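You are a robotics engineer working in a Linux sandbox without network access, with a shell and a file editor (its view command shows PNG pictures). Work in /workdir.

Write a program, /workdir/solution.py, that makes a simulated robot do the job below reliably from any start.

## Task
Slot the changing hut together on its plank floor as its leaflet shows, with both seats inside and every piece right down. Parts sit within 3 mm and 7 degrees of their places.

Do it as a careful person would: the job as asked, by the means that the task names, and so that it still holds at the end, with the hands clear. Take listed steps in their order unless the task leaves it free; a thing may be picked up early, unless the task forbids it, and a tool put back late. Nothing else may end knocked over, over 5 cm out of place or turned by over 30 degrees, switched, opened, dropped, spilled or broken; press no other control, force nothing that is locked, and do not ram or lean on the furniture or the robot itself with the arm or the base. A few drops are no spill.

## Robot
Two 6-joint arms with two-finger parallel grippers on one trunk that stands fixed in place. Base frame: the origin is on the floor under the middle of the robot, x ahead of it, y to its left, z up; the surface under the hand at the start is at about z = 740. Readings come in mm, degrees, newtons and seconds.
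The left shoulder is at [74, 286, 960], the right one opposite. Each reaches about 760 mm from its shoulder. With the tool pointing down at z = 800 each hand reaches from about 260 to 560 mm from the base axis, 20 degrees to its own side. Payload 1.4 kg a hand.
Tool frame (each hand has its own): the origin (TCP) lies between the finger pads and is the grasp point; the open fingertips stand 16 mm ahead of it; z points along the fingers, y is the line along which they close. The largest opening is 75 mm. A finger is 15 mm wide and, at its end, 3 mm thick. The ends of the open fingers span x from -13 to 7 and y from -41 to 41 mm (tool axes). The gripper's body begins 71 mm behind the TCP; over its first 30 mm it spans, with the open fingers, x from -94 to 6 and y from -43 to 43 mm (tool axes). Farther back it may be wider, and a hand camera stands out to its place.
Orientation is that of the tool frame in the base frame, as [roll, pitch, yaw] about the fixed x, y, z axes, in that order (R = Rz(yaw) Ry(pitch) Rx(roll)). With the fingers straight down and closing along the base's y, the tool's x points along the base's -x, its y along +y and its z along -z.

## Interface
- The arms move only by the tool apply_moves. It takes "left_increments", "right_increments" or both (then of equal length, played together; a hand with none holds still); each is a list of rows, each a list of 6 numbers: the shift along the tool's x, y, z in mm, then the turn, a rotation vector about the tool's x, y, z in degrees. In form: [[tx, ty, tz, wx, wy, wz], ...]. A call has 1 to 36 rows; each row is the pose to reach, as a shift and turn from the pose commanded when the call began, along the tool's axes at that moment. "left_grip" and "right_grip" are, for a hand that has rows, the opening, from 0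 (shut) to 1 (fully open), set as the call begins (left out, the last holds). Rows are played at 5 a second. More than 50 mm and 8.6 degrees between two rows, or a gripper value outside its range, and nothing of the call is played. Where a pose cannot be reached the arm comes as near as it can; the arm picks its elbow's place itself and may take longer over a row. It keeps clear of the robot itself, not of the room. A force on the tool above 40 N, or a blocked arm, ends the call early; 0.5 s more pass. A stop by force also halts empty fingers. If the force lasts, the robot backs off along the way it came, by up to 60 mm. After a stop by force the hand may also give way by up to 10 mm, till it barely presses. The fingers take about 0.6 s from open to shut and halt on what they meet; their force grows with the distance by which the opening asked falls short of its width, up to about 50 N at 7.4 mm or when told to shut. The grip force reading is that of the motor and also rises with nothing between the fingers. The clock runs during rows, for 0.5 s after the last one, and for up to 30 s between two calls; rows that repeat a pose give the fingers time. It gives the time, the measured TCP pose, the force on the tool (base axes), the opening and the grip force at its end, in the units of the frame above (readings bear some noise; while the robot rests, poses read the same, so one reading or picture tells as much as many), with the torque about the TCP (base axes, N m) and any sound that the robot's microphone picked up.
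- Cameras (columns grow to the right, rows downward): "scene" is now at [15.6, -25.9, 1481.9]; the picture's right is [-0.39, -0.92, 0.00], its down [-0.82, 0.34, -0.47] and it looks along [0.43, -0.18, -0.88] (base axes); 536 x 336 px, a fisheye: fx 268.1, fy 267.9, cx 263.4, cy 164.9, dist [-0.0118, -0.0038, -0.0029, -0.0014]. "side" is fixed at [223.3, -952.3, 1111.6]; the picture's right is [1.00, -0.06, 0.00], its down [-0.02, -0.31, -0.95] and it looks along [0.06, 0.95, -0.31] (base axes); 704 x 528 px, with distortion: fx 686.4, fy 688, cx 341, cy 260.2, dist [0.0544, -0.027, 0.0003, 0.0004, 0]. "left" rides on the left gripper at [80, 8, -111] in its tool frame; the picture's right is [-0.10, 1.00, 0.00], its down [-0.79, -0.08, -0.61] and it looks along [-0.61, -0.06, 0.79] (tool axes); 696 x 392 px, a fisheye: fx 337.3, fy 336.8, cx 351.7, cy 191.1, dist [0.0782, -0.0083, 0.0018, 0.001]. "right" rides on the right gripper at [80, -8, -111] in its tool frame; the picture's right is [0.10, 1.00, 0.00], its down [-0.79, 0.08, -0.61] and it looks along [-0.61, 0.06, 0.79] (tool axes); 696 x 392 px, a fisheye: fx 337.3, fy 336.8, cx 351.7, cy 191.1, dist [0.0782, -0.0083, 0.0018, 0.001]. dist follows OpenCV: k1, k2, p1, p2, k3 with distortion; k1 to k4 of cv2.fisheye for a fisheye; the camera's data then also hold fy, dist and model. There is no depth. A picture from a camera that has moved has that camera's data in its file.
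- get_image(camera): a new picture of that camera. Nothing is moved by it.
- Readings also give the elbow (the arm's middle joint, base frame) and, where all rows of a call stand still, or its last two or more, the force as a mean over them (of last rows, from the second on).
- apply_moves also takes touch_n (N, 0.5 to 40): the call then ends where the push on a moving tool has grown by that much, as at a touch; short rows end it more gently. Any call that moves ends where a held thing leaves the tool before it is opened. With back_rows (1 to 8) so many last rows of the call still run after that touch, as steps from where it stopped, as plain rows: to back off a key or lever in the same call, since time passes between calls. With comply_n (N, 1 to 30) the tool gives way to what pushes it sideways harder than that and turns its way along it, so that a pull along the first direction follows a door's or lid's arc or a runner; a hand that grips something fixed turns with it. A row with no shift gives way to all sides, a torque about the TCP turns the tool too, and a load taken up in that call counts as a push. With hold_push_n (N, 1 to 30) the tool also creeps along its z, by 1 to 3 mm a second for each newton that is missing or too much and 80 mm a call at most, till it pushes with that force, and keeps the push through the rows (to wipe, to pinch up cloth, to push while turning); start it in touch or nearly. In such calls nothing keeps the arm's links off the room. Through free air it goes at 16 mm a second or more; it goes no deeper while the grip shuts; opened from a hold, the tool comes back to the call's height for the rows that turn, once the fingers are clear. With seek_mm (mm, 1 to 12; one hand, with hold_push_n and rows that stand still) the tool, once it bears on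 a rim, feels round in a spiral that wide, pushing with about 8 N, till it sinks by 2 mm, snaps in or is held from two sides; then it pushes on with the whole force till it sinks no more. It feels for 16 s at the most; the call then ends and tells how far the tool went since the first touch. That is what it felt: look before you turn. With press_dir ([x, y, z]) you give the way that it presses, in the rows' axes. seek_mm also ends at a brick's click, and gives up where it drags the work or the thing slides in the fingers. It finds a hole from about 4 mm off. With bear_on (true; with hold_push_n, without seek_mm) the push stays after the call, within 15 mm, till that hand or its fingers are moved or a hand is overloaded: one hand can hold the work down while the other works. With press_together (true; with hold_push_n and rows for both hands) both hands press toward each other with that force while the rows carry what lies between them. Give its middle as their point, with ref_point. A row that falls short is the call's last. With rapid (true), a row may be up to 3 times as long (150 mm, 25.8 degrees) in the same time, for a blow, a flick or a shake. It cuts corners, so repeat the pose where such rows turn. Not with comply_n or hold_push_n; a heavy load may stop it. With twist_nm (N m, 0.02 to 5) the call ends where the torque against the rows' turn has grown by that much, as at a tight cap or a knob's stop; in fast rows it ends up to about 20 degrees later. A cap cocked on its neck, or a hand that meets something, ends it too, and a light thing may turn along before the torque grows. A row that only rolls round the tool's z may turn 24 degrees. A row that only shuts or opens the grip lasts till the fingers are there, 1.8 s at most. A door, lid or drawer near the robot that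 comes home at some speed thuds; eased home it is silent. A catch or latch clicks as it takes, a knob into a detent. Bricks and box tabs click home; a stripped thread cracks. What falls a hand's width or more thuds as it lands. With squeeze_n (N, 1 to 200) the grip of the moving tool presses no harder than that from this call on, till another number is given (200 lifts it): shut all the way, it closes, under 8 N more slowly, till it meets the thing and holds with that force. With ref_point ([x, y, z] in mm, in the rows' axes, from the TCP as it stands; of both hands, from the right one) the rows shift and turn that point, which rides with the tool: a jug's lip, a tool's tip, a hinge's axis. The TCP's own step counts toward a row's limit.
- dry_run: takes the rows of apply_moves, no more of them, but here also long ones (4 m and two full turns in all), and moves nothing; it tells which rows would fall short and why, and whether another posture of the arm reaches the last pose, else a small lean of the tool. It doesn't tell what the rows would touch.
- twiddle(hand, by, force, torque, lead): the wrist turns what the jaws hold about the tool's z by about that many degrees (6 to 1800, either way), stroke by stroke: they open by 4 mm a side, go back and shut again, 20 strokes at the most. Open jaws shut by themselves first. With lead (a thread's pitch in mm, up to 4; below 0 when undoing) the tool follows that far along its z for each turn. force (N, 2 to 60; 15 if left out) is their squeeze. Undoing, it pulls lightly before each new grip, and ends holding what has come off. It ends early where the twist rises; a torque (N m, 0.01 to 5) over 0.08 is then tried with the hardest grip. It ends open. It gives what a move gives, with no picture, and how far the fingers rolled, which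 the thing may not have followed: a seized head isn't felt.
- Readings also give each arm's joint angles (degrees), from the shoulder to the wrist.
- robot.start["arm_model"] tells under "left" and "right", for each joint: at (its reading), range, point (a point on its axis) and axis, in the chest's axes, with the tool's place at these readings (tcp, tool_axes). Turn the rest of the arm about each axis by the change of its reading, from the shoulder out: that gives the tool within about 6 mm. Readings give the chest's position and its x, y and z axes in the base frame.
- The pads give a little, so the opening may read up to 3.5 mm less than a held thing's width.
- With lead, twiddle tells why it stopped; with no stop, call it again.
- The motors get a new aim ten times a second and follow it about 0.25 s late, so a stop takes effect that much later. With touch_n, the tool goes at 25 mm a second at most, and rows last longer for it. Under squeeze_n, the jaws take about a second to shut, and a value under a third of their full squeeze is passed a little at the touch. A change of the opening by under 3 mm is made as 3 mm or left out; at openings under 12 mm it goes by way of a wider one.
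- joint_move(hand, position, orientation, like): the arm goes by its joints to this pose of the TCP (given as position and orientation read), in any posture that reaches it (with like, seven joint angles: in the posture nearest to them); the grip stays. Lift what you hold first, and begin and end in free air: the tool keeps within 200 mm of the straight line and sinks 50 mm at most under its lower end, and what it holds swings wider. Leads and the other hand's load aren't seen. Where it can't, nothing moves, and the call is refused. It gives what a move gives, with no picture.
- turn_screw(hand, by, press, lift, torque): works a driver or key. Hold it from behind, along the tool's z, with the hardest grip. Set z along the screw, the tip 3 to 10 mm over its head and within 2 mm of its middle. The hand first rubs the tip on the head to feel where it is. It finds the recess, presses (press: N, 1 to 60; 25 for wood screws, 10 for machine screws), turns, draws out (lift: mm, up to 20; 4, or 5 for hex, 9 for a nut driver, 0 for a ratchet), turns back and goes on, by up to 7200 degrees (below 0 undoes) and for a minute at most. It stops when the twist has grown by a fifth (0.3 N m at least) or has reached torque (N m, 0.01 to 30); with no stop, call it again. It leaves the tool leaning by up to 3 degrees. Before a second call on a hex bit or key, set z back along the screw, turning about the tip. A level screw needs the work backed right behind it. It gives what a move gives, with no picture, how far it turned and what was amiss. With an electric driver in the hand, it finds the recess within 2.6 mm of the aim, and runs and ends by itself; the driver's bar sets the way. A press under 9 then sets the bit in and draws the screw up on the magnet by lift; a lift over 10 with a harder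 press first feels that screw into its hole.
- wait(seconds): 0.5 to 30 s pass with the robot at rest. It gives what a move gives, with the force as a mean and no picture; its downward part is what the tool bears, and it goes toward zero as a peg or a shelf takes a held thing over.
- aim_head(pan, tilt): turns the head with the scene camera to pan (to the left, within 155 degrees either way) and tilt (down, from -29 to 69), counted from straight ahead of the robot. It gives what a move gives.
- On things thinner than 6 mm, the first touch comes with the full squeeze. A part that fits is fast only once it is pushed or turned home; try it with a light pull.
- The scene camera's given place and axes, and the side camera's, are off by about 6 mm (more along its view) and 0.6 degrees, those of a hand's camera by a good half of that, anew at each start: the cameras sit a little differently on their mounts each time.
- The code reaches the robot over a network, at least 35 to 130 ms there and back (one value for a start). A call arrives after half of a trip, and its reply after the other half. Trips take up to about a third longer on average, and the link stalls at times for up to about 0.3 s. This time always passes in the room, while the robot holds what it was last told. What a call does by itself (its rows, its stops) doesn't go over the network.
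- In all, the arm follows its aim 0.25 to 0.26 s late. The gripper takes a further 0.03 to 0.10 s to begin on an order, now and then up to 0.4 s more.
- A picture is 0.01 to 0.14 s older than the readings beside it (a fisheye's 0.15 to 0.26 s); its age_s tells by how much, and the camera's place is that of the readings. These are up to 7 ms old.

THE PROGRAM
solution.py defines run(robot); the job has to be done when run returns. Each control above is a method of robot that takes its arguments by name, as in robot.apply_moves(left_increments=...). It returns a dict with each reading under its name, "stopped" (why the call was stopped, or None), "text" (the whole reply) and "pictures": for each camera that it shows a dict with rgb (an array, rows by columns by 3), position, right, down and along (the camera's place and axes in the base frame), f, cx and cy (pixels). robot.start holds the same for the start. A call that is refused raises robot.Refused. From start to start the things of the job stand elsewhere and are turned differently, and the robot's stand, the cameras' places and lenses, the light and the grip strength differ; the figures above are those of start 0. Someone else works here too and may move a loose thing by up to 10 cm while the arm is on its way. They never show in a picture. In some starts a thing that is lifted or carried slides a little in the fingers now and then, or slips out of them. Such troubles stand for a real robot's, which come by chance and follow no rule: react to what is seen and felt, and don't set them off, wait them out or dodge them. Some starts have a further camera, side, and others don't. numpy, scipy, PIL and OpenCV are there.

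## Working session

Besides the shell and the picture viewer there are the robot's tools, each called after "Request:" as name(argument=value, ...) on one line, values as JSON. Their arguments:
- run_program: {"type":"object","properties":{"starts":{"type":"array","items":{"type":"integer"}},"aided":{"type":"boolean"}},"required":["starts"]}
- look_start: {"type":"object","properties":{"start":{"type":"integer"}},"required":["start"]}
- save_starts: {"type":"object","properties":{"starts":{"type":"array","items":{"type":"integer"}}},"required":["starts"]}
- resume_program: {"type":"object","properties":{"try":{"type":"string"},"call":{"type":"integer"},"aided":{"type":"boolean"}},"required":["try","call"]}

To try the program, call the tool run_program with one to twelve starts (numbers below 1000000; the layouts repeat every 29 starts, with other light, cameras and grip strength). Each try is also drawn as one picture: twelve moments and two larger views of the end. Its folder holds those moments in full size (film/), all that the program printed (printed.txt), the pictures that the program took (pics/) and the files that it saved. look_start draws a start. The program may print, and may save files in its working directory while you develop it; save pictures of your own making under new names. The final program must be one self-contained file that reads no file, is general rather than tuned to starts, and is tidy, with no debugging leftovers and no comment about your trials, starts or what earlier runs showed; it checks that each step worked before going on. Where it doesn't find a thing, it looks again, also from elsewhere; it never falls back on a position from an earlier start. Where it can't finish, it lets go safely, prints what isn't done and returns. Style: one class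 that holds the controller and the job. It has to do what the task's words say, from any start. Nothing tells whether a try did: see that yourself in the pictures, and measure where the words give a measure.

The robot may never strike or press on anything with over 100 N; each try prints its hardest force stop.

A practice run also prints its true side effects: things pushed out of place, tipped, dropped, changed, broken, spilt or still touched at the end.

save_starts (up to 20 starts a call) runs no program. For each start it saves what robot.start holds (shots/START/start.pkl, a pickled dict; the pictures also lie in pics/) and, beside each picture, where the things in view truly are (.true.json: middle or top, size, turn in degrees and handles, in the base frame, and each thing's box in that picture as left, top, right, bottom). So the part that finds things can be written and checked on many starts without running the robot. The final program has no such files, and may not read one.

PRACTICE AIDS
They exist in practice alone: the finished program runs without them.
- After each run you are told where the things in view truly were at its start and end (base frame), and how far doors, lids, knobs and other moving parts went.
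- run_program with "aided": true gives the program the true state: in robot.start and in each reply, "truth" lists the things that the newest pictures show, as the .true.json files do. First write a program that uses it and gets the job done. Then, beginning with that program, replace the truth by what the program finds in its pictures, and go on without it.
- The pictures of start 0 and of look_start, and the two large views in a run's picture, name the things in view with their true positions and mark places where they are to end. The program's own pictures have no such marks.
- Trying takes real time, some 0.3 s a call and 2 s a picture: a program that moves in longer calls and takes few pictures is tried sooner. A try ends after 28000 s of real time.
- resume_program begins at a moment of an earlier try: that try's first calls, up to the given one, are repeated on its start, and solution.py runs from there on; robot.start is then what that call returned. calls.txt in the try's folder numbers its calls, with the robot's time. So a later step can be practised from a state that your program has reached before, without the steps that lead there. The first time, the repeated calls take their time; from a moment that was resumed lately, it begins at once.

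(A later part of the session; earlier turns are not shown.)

```bash
cd /workdir; cat dev/src/00_head.py dev/src/05_kit.py dev/src/07_pieces.py
```

```text
"""Slots the changing hut together on its plank floor.

The program carries a drawing of the kit. It renders that drawing for a camera
and fits the edges to the picture, which gives the true place of the hand and of
each piece. Lengths are in mm and angles in degrees. Poses are 4 x 4 matrices in
the work board's frame (origin in the middle of the plank floor's top as it lies at
first, x to its back, z up) unless they are called readings, which are in the
robot's base frame.
"""
from contextlib import contextmanager, suppress
from itertools import product
from types import SimpleNamespace as Record

import cv2
import numpy as np
from scipy.spatial import ConvexHull
from scipy.spatial.distance import cdist
from scipy.spatial.transform import Rotation

inv = np.linalg.inv
norm = np.linalg.norm

JOINTS = [0, 1, 3, 4, 5, 6]                         # the readings that belong to real joints
FRICTION = np.array([.45, .33, .9, .75, .8, .74])   # how far each joint trails its command
DRAG = np.array([0, .115, 0, .3, 0, 0])             # and how much further for each unit of its load
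NEUTRAL = np.array([20., 20, 95, 60, 90, 0])
PARKED = np.array([-35., -15, 105, 65, 90, 0])
SAME = np.eye(4)
LIFT = 28                                           # how far a piece is lifted before it is carried
EASY_REACH = 575                                    # how far ahead a hand can hold a wall without leaning
Trouble = RuntimeError                              # a step did not work, and has to be tried again


# ------------------------------------------------------------------- poses

def frame(at=(0, 0, 0), turn=(0, 0, 0)):
    """The pose with this origin and this rotation vector."""
    pose = np.eye(4)
    pose[:3, :3] = cv2.Rodrigues(np.radians(np.asarray(turn, float)))[0]
    pose[:3, 3] = at
    return pose


def six(pose):
    """A pose as its origin and rotation vector."""
    return np.concatenate([pose[:3, 3], np.degrees(cv2.Rodrigues(pose[:3, :3])[0][:, 0])])


def difference(pose, other):
    """The shift and turn that lead from one pose to the other, along the board's axes."""
    step = six(other @ inv(pose))
    step[:3] = other[:3, 3] - pose[:3, 3]
    return step


def displaced(pose, step):
    """The pose after a shift and turn along the board's axes."""
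    return frame(pose[:3, 3] + step[:3], step[3:]) @ frame(-pose[:3, 3]) @ pose


def nudged(pose, step):
    """The pose after a shift and turn along its own axes."""
    return pose @ frame(step[:3], step[3:])


def raised(pose, height):
    return frame((0, 0, height)) @ pose


def withdrawn(tool):
    return tool @ frame((0, 0, -60))


def apply(pose, points):
    return np.asarray(points) @ pose[:3, :3].T + pose[:3, 3]


def flat(x, y, z, yaw=0):
    return frame((x, y, z), (0, 0, yaw))


def between(path, marks, places):
    """The rows of a path, which lie at these marks, interpolated at other places."""
    return np.stack([np.interp(places, marks, column) for column in np.transpose(path)], 1)


def cross(a, b):
    return a[..., [1, 2, 0]] * b[..., [2, 0, 1]] - a[..., [2, 0, 1]] * b[..., [1, 2, 0]]


def twists(axes, points, at):
    """The shift and turn at a place for one degree about each axis, as columns."""
    return np.vstack([np.radians(cross(axes, at - points)).T, axes.T])


def hand_pose(at, yaw=0, pitch=0, roll=0):
    """A tool pointing down, then rolled, pitched forward and yawed."""
    return frame(at, (0, 0, yaw)) @ frame(turn=(0, -pitch, 0)) @ frame(turn=(roll, 0, 0)) @ frame(turn=(0, 180, 0))


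def project(lens, points):
    """Pixels of points that are given in a fisheye camera's frame."""
    radius = np.hypot(points[..., 0], points[..., 1]) + 1e-9
    angle = np.arctan2(radius, points[..., 2])
    scale = angle * np.polyval(lens.poly, np.minimum(angle, 1.4) ** 2) / radius
    return points[..., :2] * scale[..., None] * lens.focal + lens.centre


def unproject(lens, pixels):
    """Rays with z = 1 through pixels of a fisheye camera."""
    plane = (np.asarray(pixels, float) - lens.centre) / lens.focal
    radius = norm(plane, axis=-1) + 1e-9
    angles = np.linspace(0, 1.4, 3000)
    angle = np.interp(radius, angles * np.polyval(lens.poly, angles ** 2), angles)
    return np.concatenate([plane * (np.tan(angle) / radius)[..., None], np.ones_like(radius)[..., None]], -1)


# ------------------------------------------------------------------ shapes

WOOD, PLANK, SEAM, TABLE = (210, 170, 110), (215, 180, 115), (165, 130, 80), (205, 160, 105)
GREY, CREAM, WHITE, BLACK = (190, 193, 188), (220, 208, 182), (228, 222, 215), (42, 42, 42)
TEAL, YELLOW, NAVY, GREEN = (45, 145, 128), (245, 180, 30), (28, 38, 50), (45, 110, 40)
PINK, PURPLE, RED, ORANGE = (215, 95, 135), (130, 70, 170), (195, 38, 32), (240, 115, 40)
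SLOT_WALL, SLOT_BED, DOWEL = (60, 42, 22), (110, 88, 55), (180, 130, 80)
PALETTE = [WOOD, TABLE, GREY, CREAM, BLACK, TEAL, YELLOW, GREEN, PINK, PURPLE, RED, ORANGE]

GROUND = [(-900, 900, -1200, 1200, -90, -22, TABLE), (-180, 140, -360, 360, -22, -16, GREY),
          (-150, 120, 145, 335, -16, -2, WOOD), (55, 128, -340, -150, -16, -2, WOOD)]
BEAM = (-80, 161, -435, 435, 790, 860)              # the robot's shoulder beam, shoulders and mast, in its base frame
TRUNK = [BEAM, (20, 105, 255, 345, 860, 1000), (20, 105, -345, -255, 860, 1000), (-120, 15, -75, 75, 860, 1600)]


def face(corners, colour, outward):
    """A convex face. With no colour it is an opening in what was drawn before."""
    corners = np.array(corners, float)
    normal = np.cross(corners, np.roll(corners, -1, 0)).sum(0)
    if norm(normal) < 1e-6:
        return []
    if normal @ outward < 0:
        corners, normal = corners[::-1], -normal
    return [(corners, normal / norm(normal), colour)]


def tube(ring, other, colour, sign=1):
    """The faces between two convex rings; with sign -1 they are seen from inside."""
    ring, other = np.array(ring, float), np.array(other, float)
    middle = (ring.mean(0) + other.mean(0)) / 2
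    quads = [np.array([ring[i - 1], ring[i], other[i], other[i - 1]]) for i in range(len(ring))]
    return [f for quad in quads for f in face(quad, colour, sign * (quad.mean(0) - middle))]


def solid(ring, other, colour):
    along = np.mean(other, 0) - np.mean(ring, 0)
    return tube(ring, other, colour) + face(ring, colour, -along) + face(other, colour, along)


def oblong(x0, x1, y0, y1, z):
    return [(x0, y0, z), (x1, y0, z), (x1, y1, z), (x0, y1, z)]


def box(x0, x1, y0, y1, z0, z1, colour):
    return solid(oblong(x0, x1, y0, y1, z0), oblong(x0, x1, y0, y1, z1), colour)


def circle(x, y, z, radius, count=16):
    return [(x + radius * np.cos(a), y + radius * np.sin(a), z) for a in np.arange(count) * 2 * np.pi / count]


def pit(mouth, throat, depth):
    """A blind hole whose mouth narrows to its throat."""
    bed = np.array(throat) * (1, 1, 0) + (0, 0, mouth[0][2] - depth)
    return (face(mouth, None, (0, 0, 1)) + tube(mouth, throat, WOOD, -1) + tube(throat, bed, SLOT_WALL, -1)
            + face(bed, SLOT_BED, (0, 0, 1)))


def slot(x, y, z, size_x, size_y, lead=1.2, depth=11):
    a, b = size_x / 2, size_y / 2
    return pit(oblong(x - a - lead, x + a + lead, y - b - lead, y + b + lead, z),
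               oblong(x - a, x + a, y - b, y + b, z - 2), depth)


def round_hole(x, y, z, radius, depth):
    return pit(circle(x, y, z, radius + 1.2), circle(x, y, z - 2, radius), depth)


def plate(bottom, top, colours, rim, stripe=1000):
    """A 3 mm plate in the x-z plane, from the right halves of its lower and upper outline."""
    bottom, top = (np.array([(-x, z) for x, z in half[::-1]] + half, float) for half in (bottom, top))
    cuts = [x for x in (np.arange(-9, 9) + .5) * stripe if abs(x) < top[-1, 0]]
    cuts = np.unique(np.round(np.r_[bottom[:, 0], top[:, 0], cuts], 3))
    faces = []
    for a, b in zip(cuts, cuts[1:]):
        corners = [(x, np.interp(x + inward, *line.T)) for x, inward, line in
                   ((a, 1e-4, bottom), (b, -1e-4, bottom), (b, -1e-4, top), (a, 1e-4, top))]
        colour = colours[round((a + b) / 2 / stripe) % len(colours)]
        for side in (-1, 1):
            faces += face([(x, 1.5 * side, z) for x, z in corners], colour, (0, side, 0))
    outline = np.vstack([bottom, top[::-1]])
    for (x0, z0), (x1, z1) in zip(outline, np.roll(outline, -1, 0)):
        faces += face([(x0, -1.5, z0), (x1, -1.5, z1), (x1, 1.5, z1), (x0, 1.5, z0)], rim, (z1 - z0, 0, x0 - x1))
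    return faces


def painted(corners, colour, layer):
    """A patch of paint on both sides of a plate; corners are (x, z, ...)."""
    return [f for side in (-1, 1)
            for f in face([(c[0], side * (1.5 + .02 * layer), c[1]) for c in corners], colour, (0, side, 0))]


def porthole(z, radius, ring):
    return painted(circle(0, z, 0, ring), CREAM, 1) + painted(circle(0, z, 0, radius), NAVY, 2)


def tab(half, width):
    return [(half - 2, -10), (half, -7), (half, 0), (width, 0)]


def gable_faces():
    top = [(0, 108), (36, 83.1), (38.2, 72), (38.2, 38), (41.8, 38), (41.8, 72), (44, 77.5), (52, 72)]
    return plate(tab(25, 52), top, (CREAM, TEAL), CREAM, 10.4) + porthole(70, 8.2, 11)


def wall_faces(colours, doorway):
    notch = [(-4.5, 0), (-1.9, 7), (-1.9, 38), (1.9, 38), (1.9, 7), (4.5, 0)]
    bottom = notch[3:] + doorway + [(70 + x, z) for x, z in notch] + [(83, 0)]
    return plate(bottom, [(83, 76)], colours, CREAM, 10.4)


def door_faces(colour):
    return (plate(tab(11, 16), [(16, 56)], (colour,), CREAM) + porthole(42, 6, 8)
            + painted(oblong(-12, 12, 4, 25.5, 0), CREAM, 1) + painted(oblong(-11.2, 11.2, 4.8, 24.7, 0), colour, 2))


def fence_faces():
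    top = [(x + dx, z) for x in (0, 12, 24) for dx, z in ((-4, 19), (-4, 28), (0, 34), (4, 28), (4, 19))]
    return plate(tab(18, 28), top[2:-1], (CREAM,), CREAM)


def seat_faces():
    return box(-18, 18, -8, 8, 0, 24, WOOD) + box(-23, 23, -10, 10, 24, 28, ORANGE)


def roof_faces():
    faces = box(-75, 75, -7, 7, 45, 61, WHITE) + round_hole(0, 0, 61, 3.3, 14)
    for side in (-1, 1):
        section = [(0, 42.5), (side * 61.3, 0), (side * 63, 2.5), (0, 46.1)]
        faces += solid([(-88, y, z) for y, z in section], [(88, y, z) for y, z in section], RED)
        end = [(0, 42.5), (-26, 24.5), (26, 24.5)]
        faces += solid([(side * 73, y, z) for y, z in end], [(side * 76, y, z) for y, z in end], RED)
    return faces


def flag_faces():
    pennant = [[(x, y, z) for x, z in ((3, 44), (30, 53), (3, 62))] for y in (-.5, .5)]
    return (solid(circle(0, 0, 0, 3, 10), circle(0, 0, 62, 3, 10), DOWEL) + tube(*pennant, CREAM)
            + face(pennant[0], GREEN, (0, -1, 0)) + face(pennant[1], GREEN, (0, 1, 0)))


def floor_faces():
    faces = box(-95, 95, -110, 110, -16, 0, PLANK)
    for x in range(-84, 85, 12):
        faces += face(oblong(x - .3, x + .3, -110, 110, .02), SEAM, (0, 0, 1))
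    for side in (-1, 1):
        faces += (slot(30, 70 * side, 0, 50.6, 3.6) + slot(-31, 53 * side, 0, 22.6, 3.6)
                  + slot(-83, 72 * side, 0, 3.6, 36.6) + slot(50, 35 * side, 0, 16.6, 36.6))
    return faces + slot(30, 0, 0, 50.6, 3.6)


def board_faces():
    """The work board with its two racks."""
    slots = ([(60, y, 50.6, 3.6) for y in (170, 220, 270)] + [(-55, y, 22.6, 3.6) for y in (170, 220)]
             + [(-135, y, 3.6, 36.6) for y in (180, 270)] + [(x, -245, 3.6, 167) for x in (68, 115)])
    return ([f for *extent, colour in GROUND[1:] for f in box(*extent, colour)]
            + [f for x, y, *size in slots for f in slot(x, y, -2, *size)] + round_hole(-55, 290, -2, 3.3, 11))


def finger_faces(side):
    """One finger in the tool's frame, with its pad at y = 0; for side 0, the shadow between the fingers."""
    sections = [(16, -6, 0, 3), (8, -14, 0, 3.8), (-14, -36, 1.5, 8.5), (-47, -90, 5, 23), (-61, -94, 4, 24.5)]
    rings = [oblong(back, 6, side * inner if side else -outer, (side or 1) * outer, z) for z, back, inner, outer in sections]
    return [f for a, b in zip(rings, rings[1:]) for f in solid(a, b, BLACK)]


def palm_blocks():
    """The gripper's body, the wrist and the hand camera in the tool's frame."""
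    return [box(-94, 6, -52, 52, -90, -61, BLACK), box(-74, -14, -30, 30, -205, -90, BLACK),
            box(-14, 76, -10, 10, -128, -120, BLACK), box(74, 104, -22, 22, -138, -104, BLACK)]


def hull(points):
    """The planes of the convex hull of points."""
    return np.unique(ConvexHull(np.reshape(points, (-1, 3))).equations.round(4), axis=0)


def block(x0, x1, y0, y1, z0, z1):
    return hull(list(product((x0, x1), (y0, y1), (z0, z1))))


def skin(faces, spacing):
    """Points all over the faces."""
    points = []
    for corners, _, _ in faces:
        for triangle in (corners[[0, i - 1, i]] for i in range(2, len(corners))):
            count = int(2 * np.ptp(triangle, axis=0).max() / spacing) + 1
            a, b = np.tril_indices(count + 1)
            points.append(np.stack([count - a, a - b, b], 1) @ triangle / count)
    points = np.vstack(points)
    points = points[np.argsort(-norm(points - points.mean(0), axis=1))]
    return points[np.unique(np.floor(points / spacing), axis=0, return_index=True)[1]]


def shape(faces):
    """Faces packed for drawing."""
    rims = [(c[:, None] + (np.roll(c, -1, 0) - c)[:, None] * np.arange(4)[:, None] / 4).reshape(-1, 3)
            for c, _, _ in faces]
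    return Record(rims=np.vstack(rims), starts=np.cumsum([0] + [len(r) for r in rims]),
                  normals=np.array([n for _, n, _ in faces]), opening=[c is None for _, _, c in faces],
                  colours=np.array([c or BLACK for _, _, c in faces], float), planes=hull(np.vstack(rims)))


def body(mesh, pose, weight=0., masks=False):
    """A thing in the drawing. Its edges count with weight; one that masks hides the edges near its outline."""
    return Record(shape=mesh, pose=pose, weight=weight, masks=masks, score=0, count=0)


# ------------------------------------------------------------------ pieces

def grips_at(spots, width, best_pitch, axes=SAME):
    """Ways to hold a piece across the y of these axes at these (x, z, cost), from either end and at many pitches."""
    return [Record(pose=axes @ hand_pose((x, 0, z), yaw, pitch), width=width, cost=cost + abs(pitch - best_pitch) / 15)
            for (x, z, cost), yaw, pitch in product(spots, (0, 180), range(-30, 71, 5))]


def seat_grips():
    """A seat is held across its top or by the ends of its top; a tipped one by these ends, or by its top and foot."""
    lengthwise = [Record(pose=hand_pose((0, 0, 26), yaw, pitch) @ frame((0, 0, -back)), width=46,
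                         cost=1 + back / 6 + min(abs(pitch - 10), 45) / 15)
                  for yaw, pitch, back in product((90, -90), range(-115, 116, 5), (6, 11, 15))
                  if back < 15 or abs(pitch) > 55]
    sideways = [grip for turn in (90, -90) for grip in grips_at([(0, 12, 2)], 28, 10, frame((0, 0, 14), (turn, 0, 0)))]
    return grips_at([(0, 34, 0), (-14, 34, 1), (14, 34, 1)], 20, 10) + lengthwise + sideways


def piece(name, faces, colour, start, goals=(), grips=(), guides=(), **more):
    """A piece of the kit, with the poses in which it is in its place (goals).

    Each of its guides is something that it has to slip into or over: the heights over its place at which it meets
    it and is through, and how far to feel for it along x and y.
    """
    part = body(shape(faces), start)
    vars(part).update(dict(
        name=name, colour=colour, goals=goals, grips=grips, guides=guides, skin=skin(faces, 6), troubles=[],
        seen=start is not None,
        loose=start is None,    # no slot holds it
        lies=[],                # the ways it may rest when loose
        stops=[],               # places where it may wait for the other hand or for a new grip, the better kinds first
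        host=None,              # the piece whose top it goes into
        trust=.2,               # the weight of its edges when a hand's place is found
        away=0,                 # how far in front of its place it is held first
        give=1.5,               # how far it may be tilted as it goes in
        swivel=.4,              # how far it may be turned out of the plane of the pads
        play=False,             # its place does not centre it
        repeat=0,               # how far apart its stripes look the same
        slack=(2.6, 2.6, 4.5, 7.5),     # how far off its place it may end along x and y, how far turned, and leaning
        leeway=0), **more)      # how far the planning eases its limits for it
    part.feet = part.skin[part.skin[:, 2] < part.skin[:, 2].min() + 1]
    return part


def leaflet_steps():
    """The pieces in the order of the leaflet, with their places in the racks and in the hut."""
    floor = piece("plank floor", floor_faces(), PLANK, SAME, trust=1)
    floor_slot = [(10, 5, 1.5, 3.5)]
    tipped = [frame((0, 0, 8), (turn, 0, 0)) for turn in (85, -85)]
    leaning = [frame((0, 0, abs(lean) / 7), (lean, 0, 0)) for lean in (0, 12, -12)]
    spots = list(product([(-45, 0, 0), (-135, -60, -16), (-135, 60, -16)], range(0, 360, 30)))
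    seats = [piece("seat", seat_faces(), ORANGE, None, [flat(50, y, -11, yaw) for yaw in (90, -90)], seat_grips(),
                   [(11, 7.5, 3, 3)], lies=[SAME] + tipped, swivel=2.5,
                   stops=[[flat(*at, yaw) @ lie for lie in lies for at, yaw in spots] for lies in (leaning, tipped)])
             for y in (35, -35)]
    gables = [piece("gable", gable_faces(), TEAL, flat(60, 220 + 50 * i, -2), [flat(30, 70 * i, 0)],
                    grips_at([(0, 90, 0), (15, 80, 1), (-15, 80, 1)], 3, 10), floor_slot,
                    stops=[[flat(30, 70 * j, 0) for j in range(i + 1, 2)]]) for i in (-1, 0, 1)]
    along = [(x, z, abs(x) / 25 + (z - 66) / 6) for x in range(-70, 71, 10) for z in (66, 73, 80)]
    walls = [piece(name, wall_faces(colours, doorway), colours[1], flat(rack, -245, -13, 90), [flat(x, 0, 0, 90)],
                   grips_at(along, 3, 10), [(83, 68, 0, 3.5), (38, 30, 12, 0)], give=6, repeat=20.8)
             for name, colours, doorway, rack, x in (
                 ("plain wall", (CREAM, TEAL), [], 115, 70),
                 ("doorway wall", (WHITE, YELLOW), [(19, 0), (19, 58), (51, 58), (51, 0)], 68, -10))]
    corner = [(0, 46, 0), (-7, 48, .3), (-11, 52, .8), (-12, 57, 1.5), (-16, 55, 2.5)]
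    doors = [piece(name, door_faces(colour), colour, flat(-55, rack, -2), [flat(-31, y, 0)], grips_at(corner, 3, 20),
                   floor_slot, away=15, slack=(2.6, 2.6, 4.5, 4.5), stops=[[flat(60, 220, -3), flat(60, 170, -3)]])
             for name, colour, rack, y in (("purple door", PURPLE, 220, -53), ("pink door", PINK, 170, 53))]
    fences = [piece("fence", fence_faces(), CREAM, flat(-135, rack, -2, 90), [flat(-83, y, 0, 90)],
                    grips_at([(0, 24, 0)], 3, 10), floor_slot, stops=[[flat(-83, -y, 0, 90)]] * (y < 0))
              for rack, y in ((180, -72), (270, 72))]
    roof = piece("roof", roof_faces(), RED, None, [flat(30, .7, 65.5, yaw) for yaw in (90, -90)],
                 grips_at([(x, 61.5, abs(x) / 20) for x in range(-60, 61, 20)], 14, 10), [(19, 11, 6, 0)],
                 lies=[SAME], trust=1, give=3, play=True, slack=(2.9, 2, 4.5, 7.5))
    droop = frame(turn=(0, 2, 0))       # half as far as the flag leans toward its pennant when it is let go
    racked, *turned = [flat(-55, 290, -13, yaw) @ droop for yaw in (90, -90, -45, 0)]
    flag = piece("flag", flag_faces(), GREEN, racked @ droop, [flat(30, 0, 114, -90) @ droop],
                 grips_at([(0, 38, 0), (0, 48, 1)], 6, 25), [(13, 8, 0, 0)],
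                 stops=[turned], host=roof, play=True, slack=(2.6, 2.6, 3.7, 7.5))
    return [floor] + seats + gables + walls + doors + fences + [roof, flag]
```

```bash
cd /workdir; cat dev/src/10_job.py
```

```text
class HutBuilder:
    """The controller for both arms, and the job."""

    def __init__(self, robot):
        self.robot = robot
        self.lenses = {}
        self.base = flat(-435, 30, -762)                # the robot's base frame; a guess until the board is found
        self.lost = False                               # the last look did not show the board where it was thought to be
        self.board, self.beam = body(shape(board_faces()), SAME), body(shape(box(*BEAM, BLACK)), self.base, masks=True)
        self.finger = {side: shape(finger_faces(side)) for side in (-1, 1, 0)}
        self.finger_skin = {side: skin(finger_faces(side), 4) for side in (-1, 1)}
        self.palm, self.palm_skin = [shape(faces) for faces in palm_blocks()], skin(sum(palm_blocks(), []), 10)
        self.parts = leaflet_steps()
        self.floor, *self.steps = self.parts
        self.arms = [self.arm_of(name) for name in ("left", "right")]

    # ------------------------------------------------------------- the job

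    def build(self):
        """Goes through the leaflet, and again for any piece that a later one has disturbed."""
        try:
            for arm in self.arms:
                self.hurry(arm, list(np.linspace(arm.aim, PARKED, 20)))
            self.get_bearings()
            self.draw_nearer()
            for part in self.steps * 3:
                self.install(part)
        except Trouble as trouble:
            print(f"Stopped: {trouble}.")
        for arm in self.arms:
            with suppress(Trouble):
                self.travel(arm, PARKED)
        undone = [part.name for part in self.steps if not self.sits(part)]
        print(f"Not in place: {', '.join(undone)}." if undone else "The hut is built.")

    def get_bearings(self):
        """Finds the work board, and how each free hand and its camera truly lie."""
        for arm in self.arms:
            self.travel(arm, PARKED)
        self.find_board()
        for arm, side in zip(self.arms, (1, -1)):
            if arm.part:
                continue
            for angles in self.lookouts(arm, np.array([-60, 130 * side, 0]), side * np.array([-20, -50, 0]), (10, 30)):
                self.travel(arm, angles)
                if not arm.mounted:
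                    self.find_camera(arm)
                if arm.mounted and self.look([arm])[0].found:
                    break
            else:
                raise Trouble(f"the {arm.name} hand's camera does not show the work board")

    def draw_nearer(self):
        """If the back wall's rack is out of easy reach, draws the board's end a little nearer by the wall in front."""
        arm, (back, front) = self.arms[1], [part for part in self.steps if part.name.endswith("wall")]
        way = min((inv(self.base) @ back.pose)[0, 3] - EASY_REACH, 50)
        if way < 15:
            return
        self.survey()
        moves = [self.taking(arm, front, grip, front.pose) for grip in grips_at([(0, 50, 0)], 3, 20)]
        move = min(moves, key=lambda move: move.cost + move.grip.cost)
        if move.cost == np.inf:
            return
        with suppress(Trouble):
            self.grasp(move)
            start = aim = arm.tool
            for _ in range(5):
                rest = way + difference(start, arm.tool)[0]
                if rest > 4:
                    aim = frame((-min(rest, 30), 0, 0)) @ aim
                    self.glide(arm, aim)
        if arm.part:
            self.base = self.beam.pose = frame(-difference(start, arm.tool)[:3]) @ self.base
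            self.let_go(move)
        front.pose, front.seen = move.source, False
        self.get_bearings()

    def install(self, part):
        """Takes one piece to its place in the hut, unless it sits there, and tries again after any trouble."""
        move = None
        for _ in range(16):
            try:
                self.survey()
                if not self.holder(part):
                    if part.host:
                        self.install(part.host)
                    if self.sits(part):
                        return
                    move = self.plan(part)
                    self.pick(move)
                self.put(move)
            except Trouble as trouble:
                print(f"The {part.name}: {trouble}.")
                part.troubles.append(str(trouble))
                hopeless = part.troubles.count(str(trouble)) >= 4
                if self.lost:
                    with suppress(Trouble):
                        self.get_bearings()
                if move:
                    self.recover(move, hopeless or len(part.troubles) % 2 == 0)
                if hopeless:
                    break
        if self.holder(part):
            self.recover(move, True)
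        if not self.sits(part):
            raise Trouble(f"the {part.name} would not go in")

    def holder(self, part):
        return next((arm for arm in self.arms if arm.part is part), None)

    def recover(self, move, put_back):
        """Counts a trouble against the grip, feels whether the piece is still held, and may set it down again."""
        arm, part = move.arm, move.part
        move.grip.cost += 1.5
        with suppress(Trouble):
            if arm.part:
                self.fingers(arm, 0)
                if arm.gap < .8:
                    arm.part, part.seen = None, False
            if arm.part and put_back:
                stops = self.free(part, sum(part.stops, [])) if part.lies else []
                costs = [self.placing(arm, part, self.true_grip(move), stop).cost - 4 * stop[2, 2] for stop in stops]
                goal = (stops + [move.source])[np.argmin(costs + [99])]
                self.put(Record(**dict(vars(move), goal=goal)), False)
        with suppress(Trouble):
            if arm.part and put_back:
                self.let_go(move)

    @staticmethod
    def true_grip(move):
        return Record(pose=inv(move.arm.hold), width=move.grip.width)

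    @staticmethod
    def recognised(part):
        """Whether the last look has shown a piece. A faint likeness will do for one that can't lie just anyhow.

        One that is hidden from there is trusted once it has been looked for again from elsewhere.
        """
        return part.seen or not part.lies and part.score > .15 or part.count <= 12 and part.troubles

    def check_scene(self):
        if self.lost or not self.floor.seen:
            raise Trouble("the work board or the plank floor has moved")

    def grasp(self, move):
        """Looks at the piece from close by and takes hold of it, gently at first."""
        arm, part, grip = move.arm, move.part, move.grip
        self.fingers(arm, self.opening(arm, part, grip, move.postures[0]))
        self.travel(arm, move.postures[2])
        spread = (3, 3, 1.5, 1, 1, 3) if part.loose else (.3, .3, .3, 1.5, part.swivel, part.swivel)
        for scale in 1, 3:
            self.look([arm], part, np.multiply(scale, spread))
            self.check_scene()
            if self.recognised(part):
                break
        if not self.recognised(part) or norm(difference(move.source, part.pose)) > 12:
            raise Trouble("it is no longer where it was seen")
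        try:
            self.reach(arm, part.pose @ move.approach)
            for force in 7, 200:
                self.fingers(arm, 0, squeeze_n=force)
            if not max(.8, grip.width - 4) < arm.gap < grip.width + 2:
                raise Trouble("the fingers missed it")
        except Trouble:
            part.seen = False
            self.let_go(move)
            raise
        arm.part, arm.hold = part, self.squared(part, inv(arm.tool) @ part.pose, inv(grip.pose))

    def pick(self, move):
        """Takes hold of the piece and lifts it, unless it only has to be set right."""
        self.grasp(move)
        if not self.over(move.part, move.goal):
            self.lift(move.arm, self.lifted(move.part, move.arm.tool))

    @staticmethod
    def squared(part, hold, planned):
        """How a piece lies in the hand once the pads have pressed it into their middle plane. A pole keeps its turn."""
        step, pole = difference(planned, hold), planned[:3, 2] * bool(part.host)
        return displaced(planned, step * (1, 0, 1, 0, 1, 0) + np.r_[0, 0, 0, pole * (pole @ step[3:])])

    def lift(self, arm, goal):
        """Raises the tool from where it truly is to the goal, and wiggles it if its piece sticks."""
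        self.relax(arm)
        self.glide(arm, goal)
        for more in 0, 6, 12, 18:
            if arm.tool[2, 3] > goal[2, 3] - 10:
                return
            self.shake(arm, [arm.aim, self.solve(arm, raised(goal, more), arm.aim)[0]], 2)
        raise Trouble("it sticks")

    @staticmethod
    def over(part, goal):
        """Whether a piece is so near its place that it can be brought there in a straight line."""
        miss = difference(goal, part.pose)
        return norm(miss[:2]) < 25 and norm(miss[3:]) < 15

    @staticmethod
    def miss(part, goal):
        """How far a piece's feet are beside their place, and how far the highest is over it."""
        misses = apply(part.pose, part.feet) - apply(goal, part.feet)
        return Record(beside=misses[:, :2].mean(0), height=misses[:, 2].max())

    @contextmanager
    def watched(self, move):
        """Has the free hand look on, if there is room for it, and gives the hands whose cameras see the work."""
        watcher, path = self.other(move.arm), self.way_to_watch(move)
        if path is None:
            yield [move.arm]
            return
        try:
            self.fingers(watcher, 75)
            self.hurry(watcher, path)
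            yield [watcher, move.arm]
        finally:
            self.hurry(watcher, path[np.abs(np.array(path) - watcher.aim).max(1).argmin()::-1])

    def put(self, move, wary=True):
        """Carries the piece over its place, sinks it home, lets go and looks how it sits."""
        arm, part, goal = move.arm, move.part, move.goal
        final = self.final(part, goal)
        if not self.over(part, goal):
            posture = self.solve(arm, goal, NEUTRAL, arm.hold)[0]
            self.travel(arm, self.solve(arm, self.hover(part, goal), posture, arm.hold)[0])
        with self.watched(move) as eyes:
            self.check_hold(eyes, part)
            self.check_scene()
            if wary and self.miss(part, goal).height > part.guides[0][0]:
                self.check_grip(move, eyes)
            for guide in part.guides:
                self.enter(arm, goal, eyes, *guide)
            self.press_home(arm, goal, eyes)
            if part.play and final:
                self.centre(arm, goal, eyes)
            self.let_go(move)
            part.loose = bool(part.lies) and not final
            if part.host and final:
                self.look(eyes, part.host, (1, 1, 1, .5, .5, .5))
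            dropped = [goal.copy()] * int(self.miss(part, goal).height > 3)
            self.choose(eyes, part, dropped + [part.pose], (1, 1, 1.5, 2.5, 2.5, 1 + 2 * part.swivel))
            part.seen = part.seen and self.faced(part, eyes)
        for flag in self.steps:
            if flag.host and (flag is part or flag.host is part and self.over(flag, flag.goals[0])):
                flag.seen = False       # its turn only shows from above
        self.survey()
        if final and not self.sits(part):
            raise Trouble("it does not sit right")

    def check_hold(self, eyes, part, hanging=True):
        """Finds how the piece lies in the fingers, and where the piece is that it is to go into.

        A pole only shows how far it has slid while it hangs free.
        """
        if part.host and self.over(part, part.goals[0]):
            self.look(eyes, part.host, (3, 1.5, 1, 1, 1, 1), hanging)
            if not self.sits(part.host, (5.5, 5.5, 7, 7.5)):
                raise Trouble(f"the {part.host.name} has moved")
        for scale in (1, 3) if hanging or not part.host else (.05,):
            swivel = part.swivel * (scale if part.lies else 1)
            self.look(eyes, part, (3 * scale, max(.5, swivel / 3), 3 * scale, swivel, 2.5 * scale, swivel), hanging)
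            if part.seen:
                return

    def check_grip(self, move, eyes):
        """Makes sure that the piece was seen in the hand, and that the hand has room to put it in as it lies there."""
        arm, part = move.arm, move.part
        if not self.recognised(part):
            raise Trouble("it is not to be seen in the hand")
        slide = difference(inv(arm.hold), move.grip.pose)
        if part.repeat and (norm(slide[:3]) > 4 or part.troubles) and self.faced(part, eyes):
            shifted = [part.pose @ frame((count * part.repeat, 0, 0)) for count in (0, -1, 1)]
            self.choose(eyes, part, shifted, (1, .5, 1, .4, 1, .4))     # it may have been fitted two stripes off
        if norm(slide[3:]) > 8 and self.placing(arm, part, self.true_grip(move), move.goal).cost == np.inf:
            raise Trouble("it lies askew in the hand")

    def enter(self, arm, goal, eyes, top, through, *sway):
        """Lowers the held piece through a guide. Where it misses, it aims anew and may feel about with a sway."""
        part, aside = arm.part, np.zeros(3)
        for attempt in range(8):
            miss = self.miss(part, goal)
            if miss.height < through and norm(miss.beside) < 6:
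                return
            if miss.height < top + 8:
                self.lift(arm, raised(arm.tool, top + 15 - miss.height))
            if attempt == 7:
                break
            if attempt:
                self.glide(arm, raised(goal, top + 15), arm.hold)
                self.check_hold(eyes, part)
            aim = frame(aside) @ goal
            self.glide(arm, raised(aim, top + 15), arm.hold)
            self.glide(arm, raised(aim, through - 3), arm.hold, 3)
            if any(sway):
                if attempt and self.miss(part, goal).height > through:
                    turns = np.linspace(0, 2 * np.pi, 17)[1:, None] * (1, 2) * (-1) ** attempt
                    places = np.c_[sway * np.sin(turns), np.linspace(top - 1, top - 9, 16)]
                    self.urge(arm, [aim @ frame(place) for place in places], 12)
                self.urge(arm, [raised(aim, through - 10)], 2 if attempt else 4)
            self.check_hold(eyes, part, False)
            spiral = np.array([np.cos(2.4 * attempt), np.sin(2.4 * attempt)])
            aside[:2] = .6 * np.clip(difference(part.pose, aim)[:2], -4, 4) + min(.5 * attempt, 1.2) * spiral
        self.glide(arm, self.hover(part, goal), arm.hold)
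        raise Trouble("it does not slip in")

    def urge(self, arm, poses, swings):
        """Takes the held piece through poses close by: with a shake or, where it is in a piece that yields, slowly."""
        path = [arm.aim]
        for pose in poses:
            path.append(self.solve(arm, pose, path[-1], arm.hold)[0])
        if arm.part.host:
            self.follow(arm, path, 3)
        else:
            self.shake(arm, path, swings)

    def press_home(self, arm, goal, eyes):
        """Presses the held piece down till it is home, it sinks no more, or the fingertips are on the ground."""
        miss = self.miss(arm.part, goal)
        for depth in 6, 6, 9, 12:
            tips = apply(arm.tool, [(-6, 0, 16), (6, 0, 16)])[:, 2].min() - self.ground(*arm.tool[:2, 3])
            if min(miss.height, tips) < 1.5:
                return
            self.urge(arm, [raised(goal, max(miss.height - 30, -depth / (2 if arm.part.host else 1)))], 4)
            self.check_hold(eyes, arm.part, False)
            before, miss = miss, self.miss(arm.part, goal)
            if before.height - .4 < miss.height < 2.6:
                return

    def centre(self, arm, goal, eyes):
        """Centres a piece that has play along the ridge, or its host by it, aiming beyond by some of what was missed."""
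        part, aim = arm.part, raised(goal, .5)
        for share in 0, .6, .5, .4, .4:
            miss = difference(part.pose, goal)
            if part.host:
                miss[1] = min((difference(part.host.pose, place) for place in part.host.goals), key=norm)[1]
            if abs(miss[1]) < 1.1 and abs(miss[5]) < 1.5:
                return
            aim = displaced(aim, (share or bool(part.host)) * miss * (0, 1, 0, 0, 0, 1))
            self.urge(arm, [aim], 2)
            self.check_hold(eyes, part, False)

    def let_go(self, move):
        """Eases the arm, opens the fingers and draws them straight back."""
        arm = move.arm
        self.relax(arm)
        self.fingers(arm, self.opening(arm, move.part, move.grip, arm.angles), squeeze_n=200)
        arm.part = None
        self.glide(arm, withdrawn(arm.tool))

    def sits(self, part, slack=None):
        """Whether a piece was seen right down in its place. In its slot it may lean by as much as the slot lets it."""
        eased = part.slack + len(part.troubles) * np.array([.15, .15, .5, 2])
        *beside, yaw, lean = slack or np.minimum(eased, (3.3, 3, 6.5, 7.5))
        for goal in part.goals * part.seen:
            miss, turn = self.miss(part, goal), difference(goal, part.pose)[3:]
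            if max(norm(miss.beside / beside), abs(turn[2]) / yaw, abs(miss.height) / 3, norm(turn[:2]) / lean) < 1:
                return True
        return False
```

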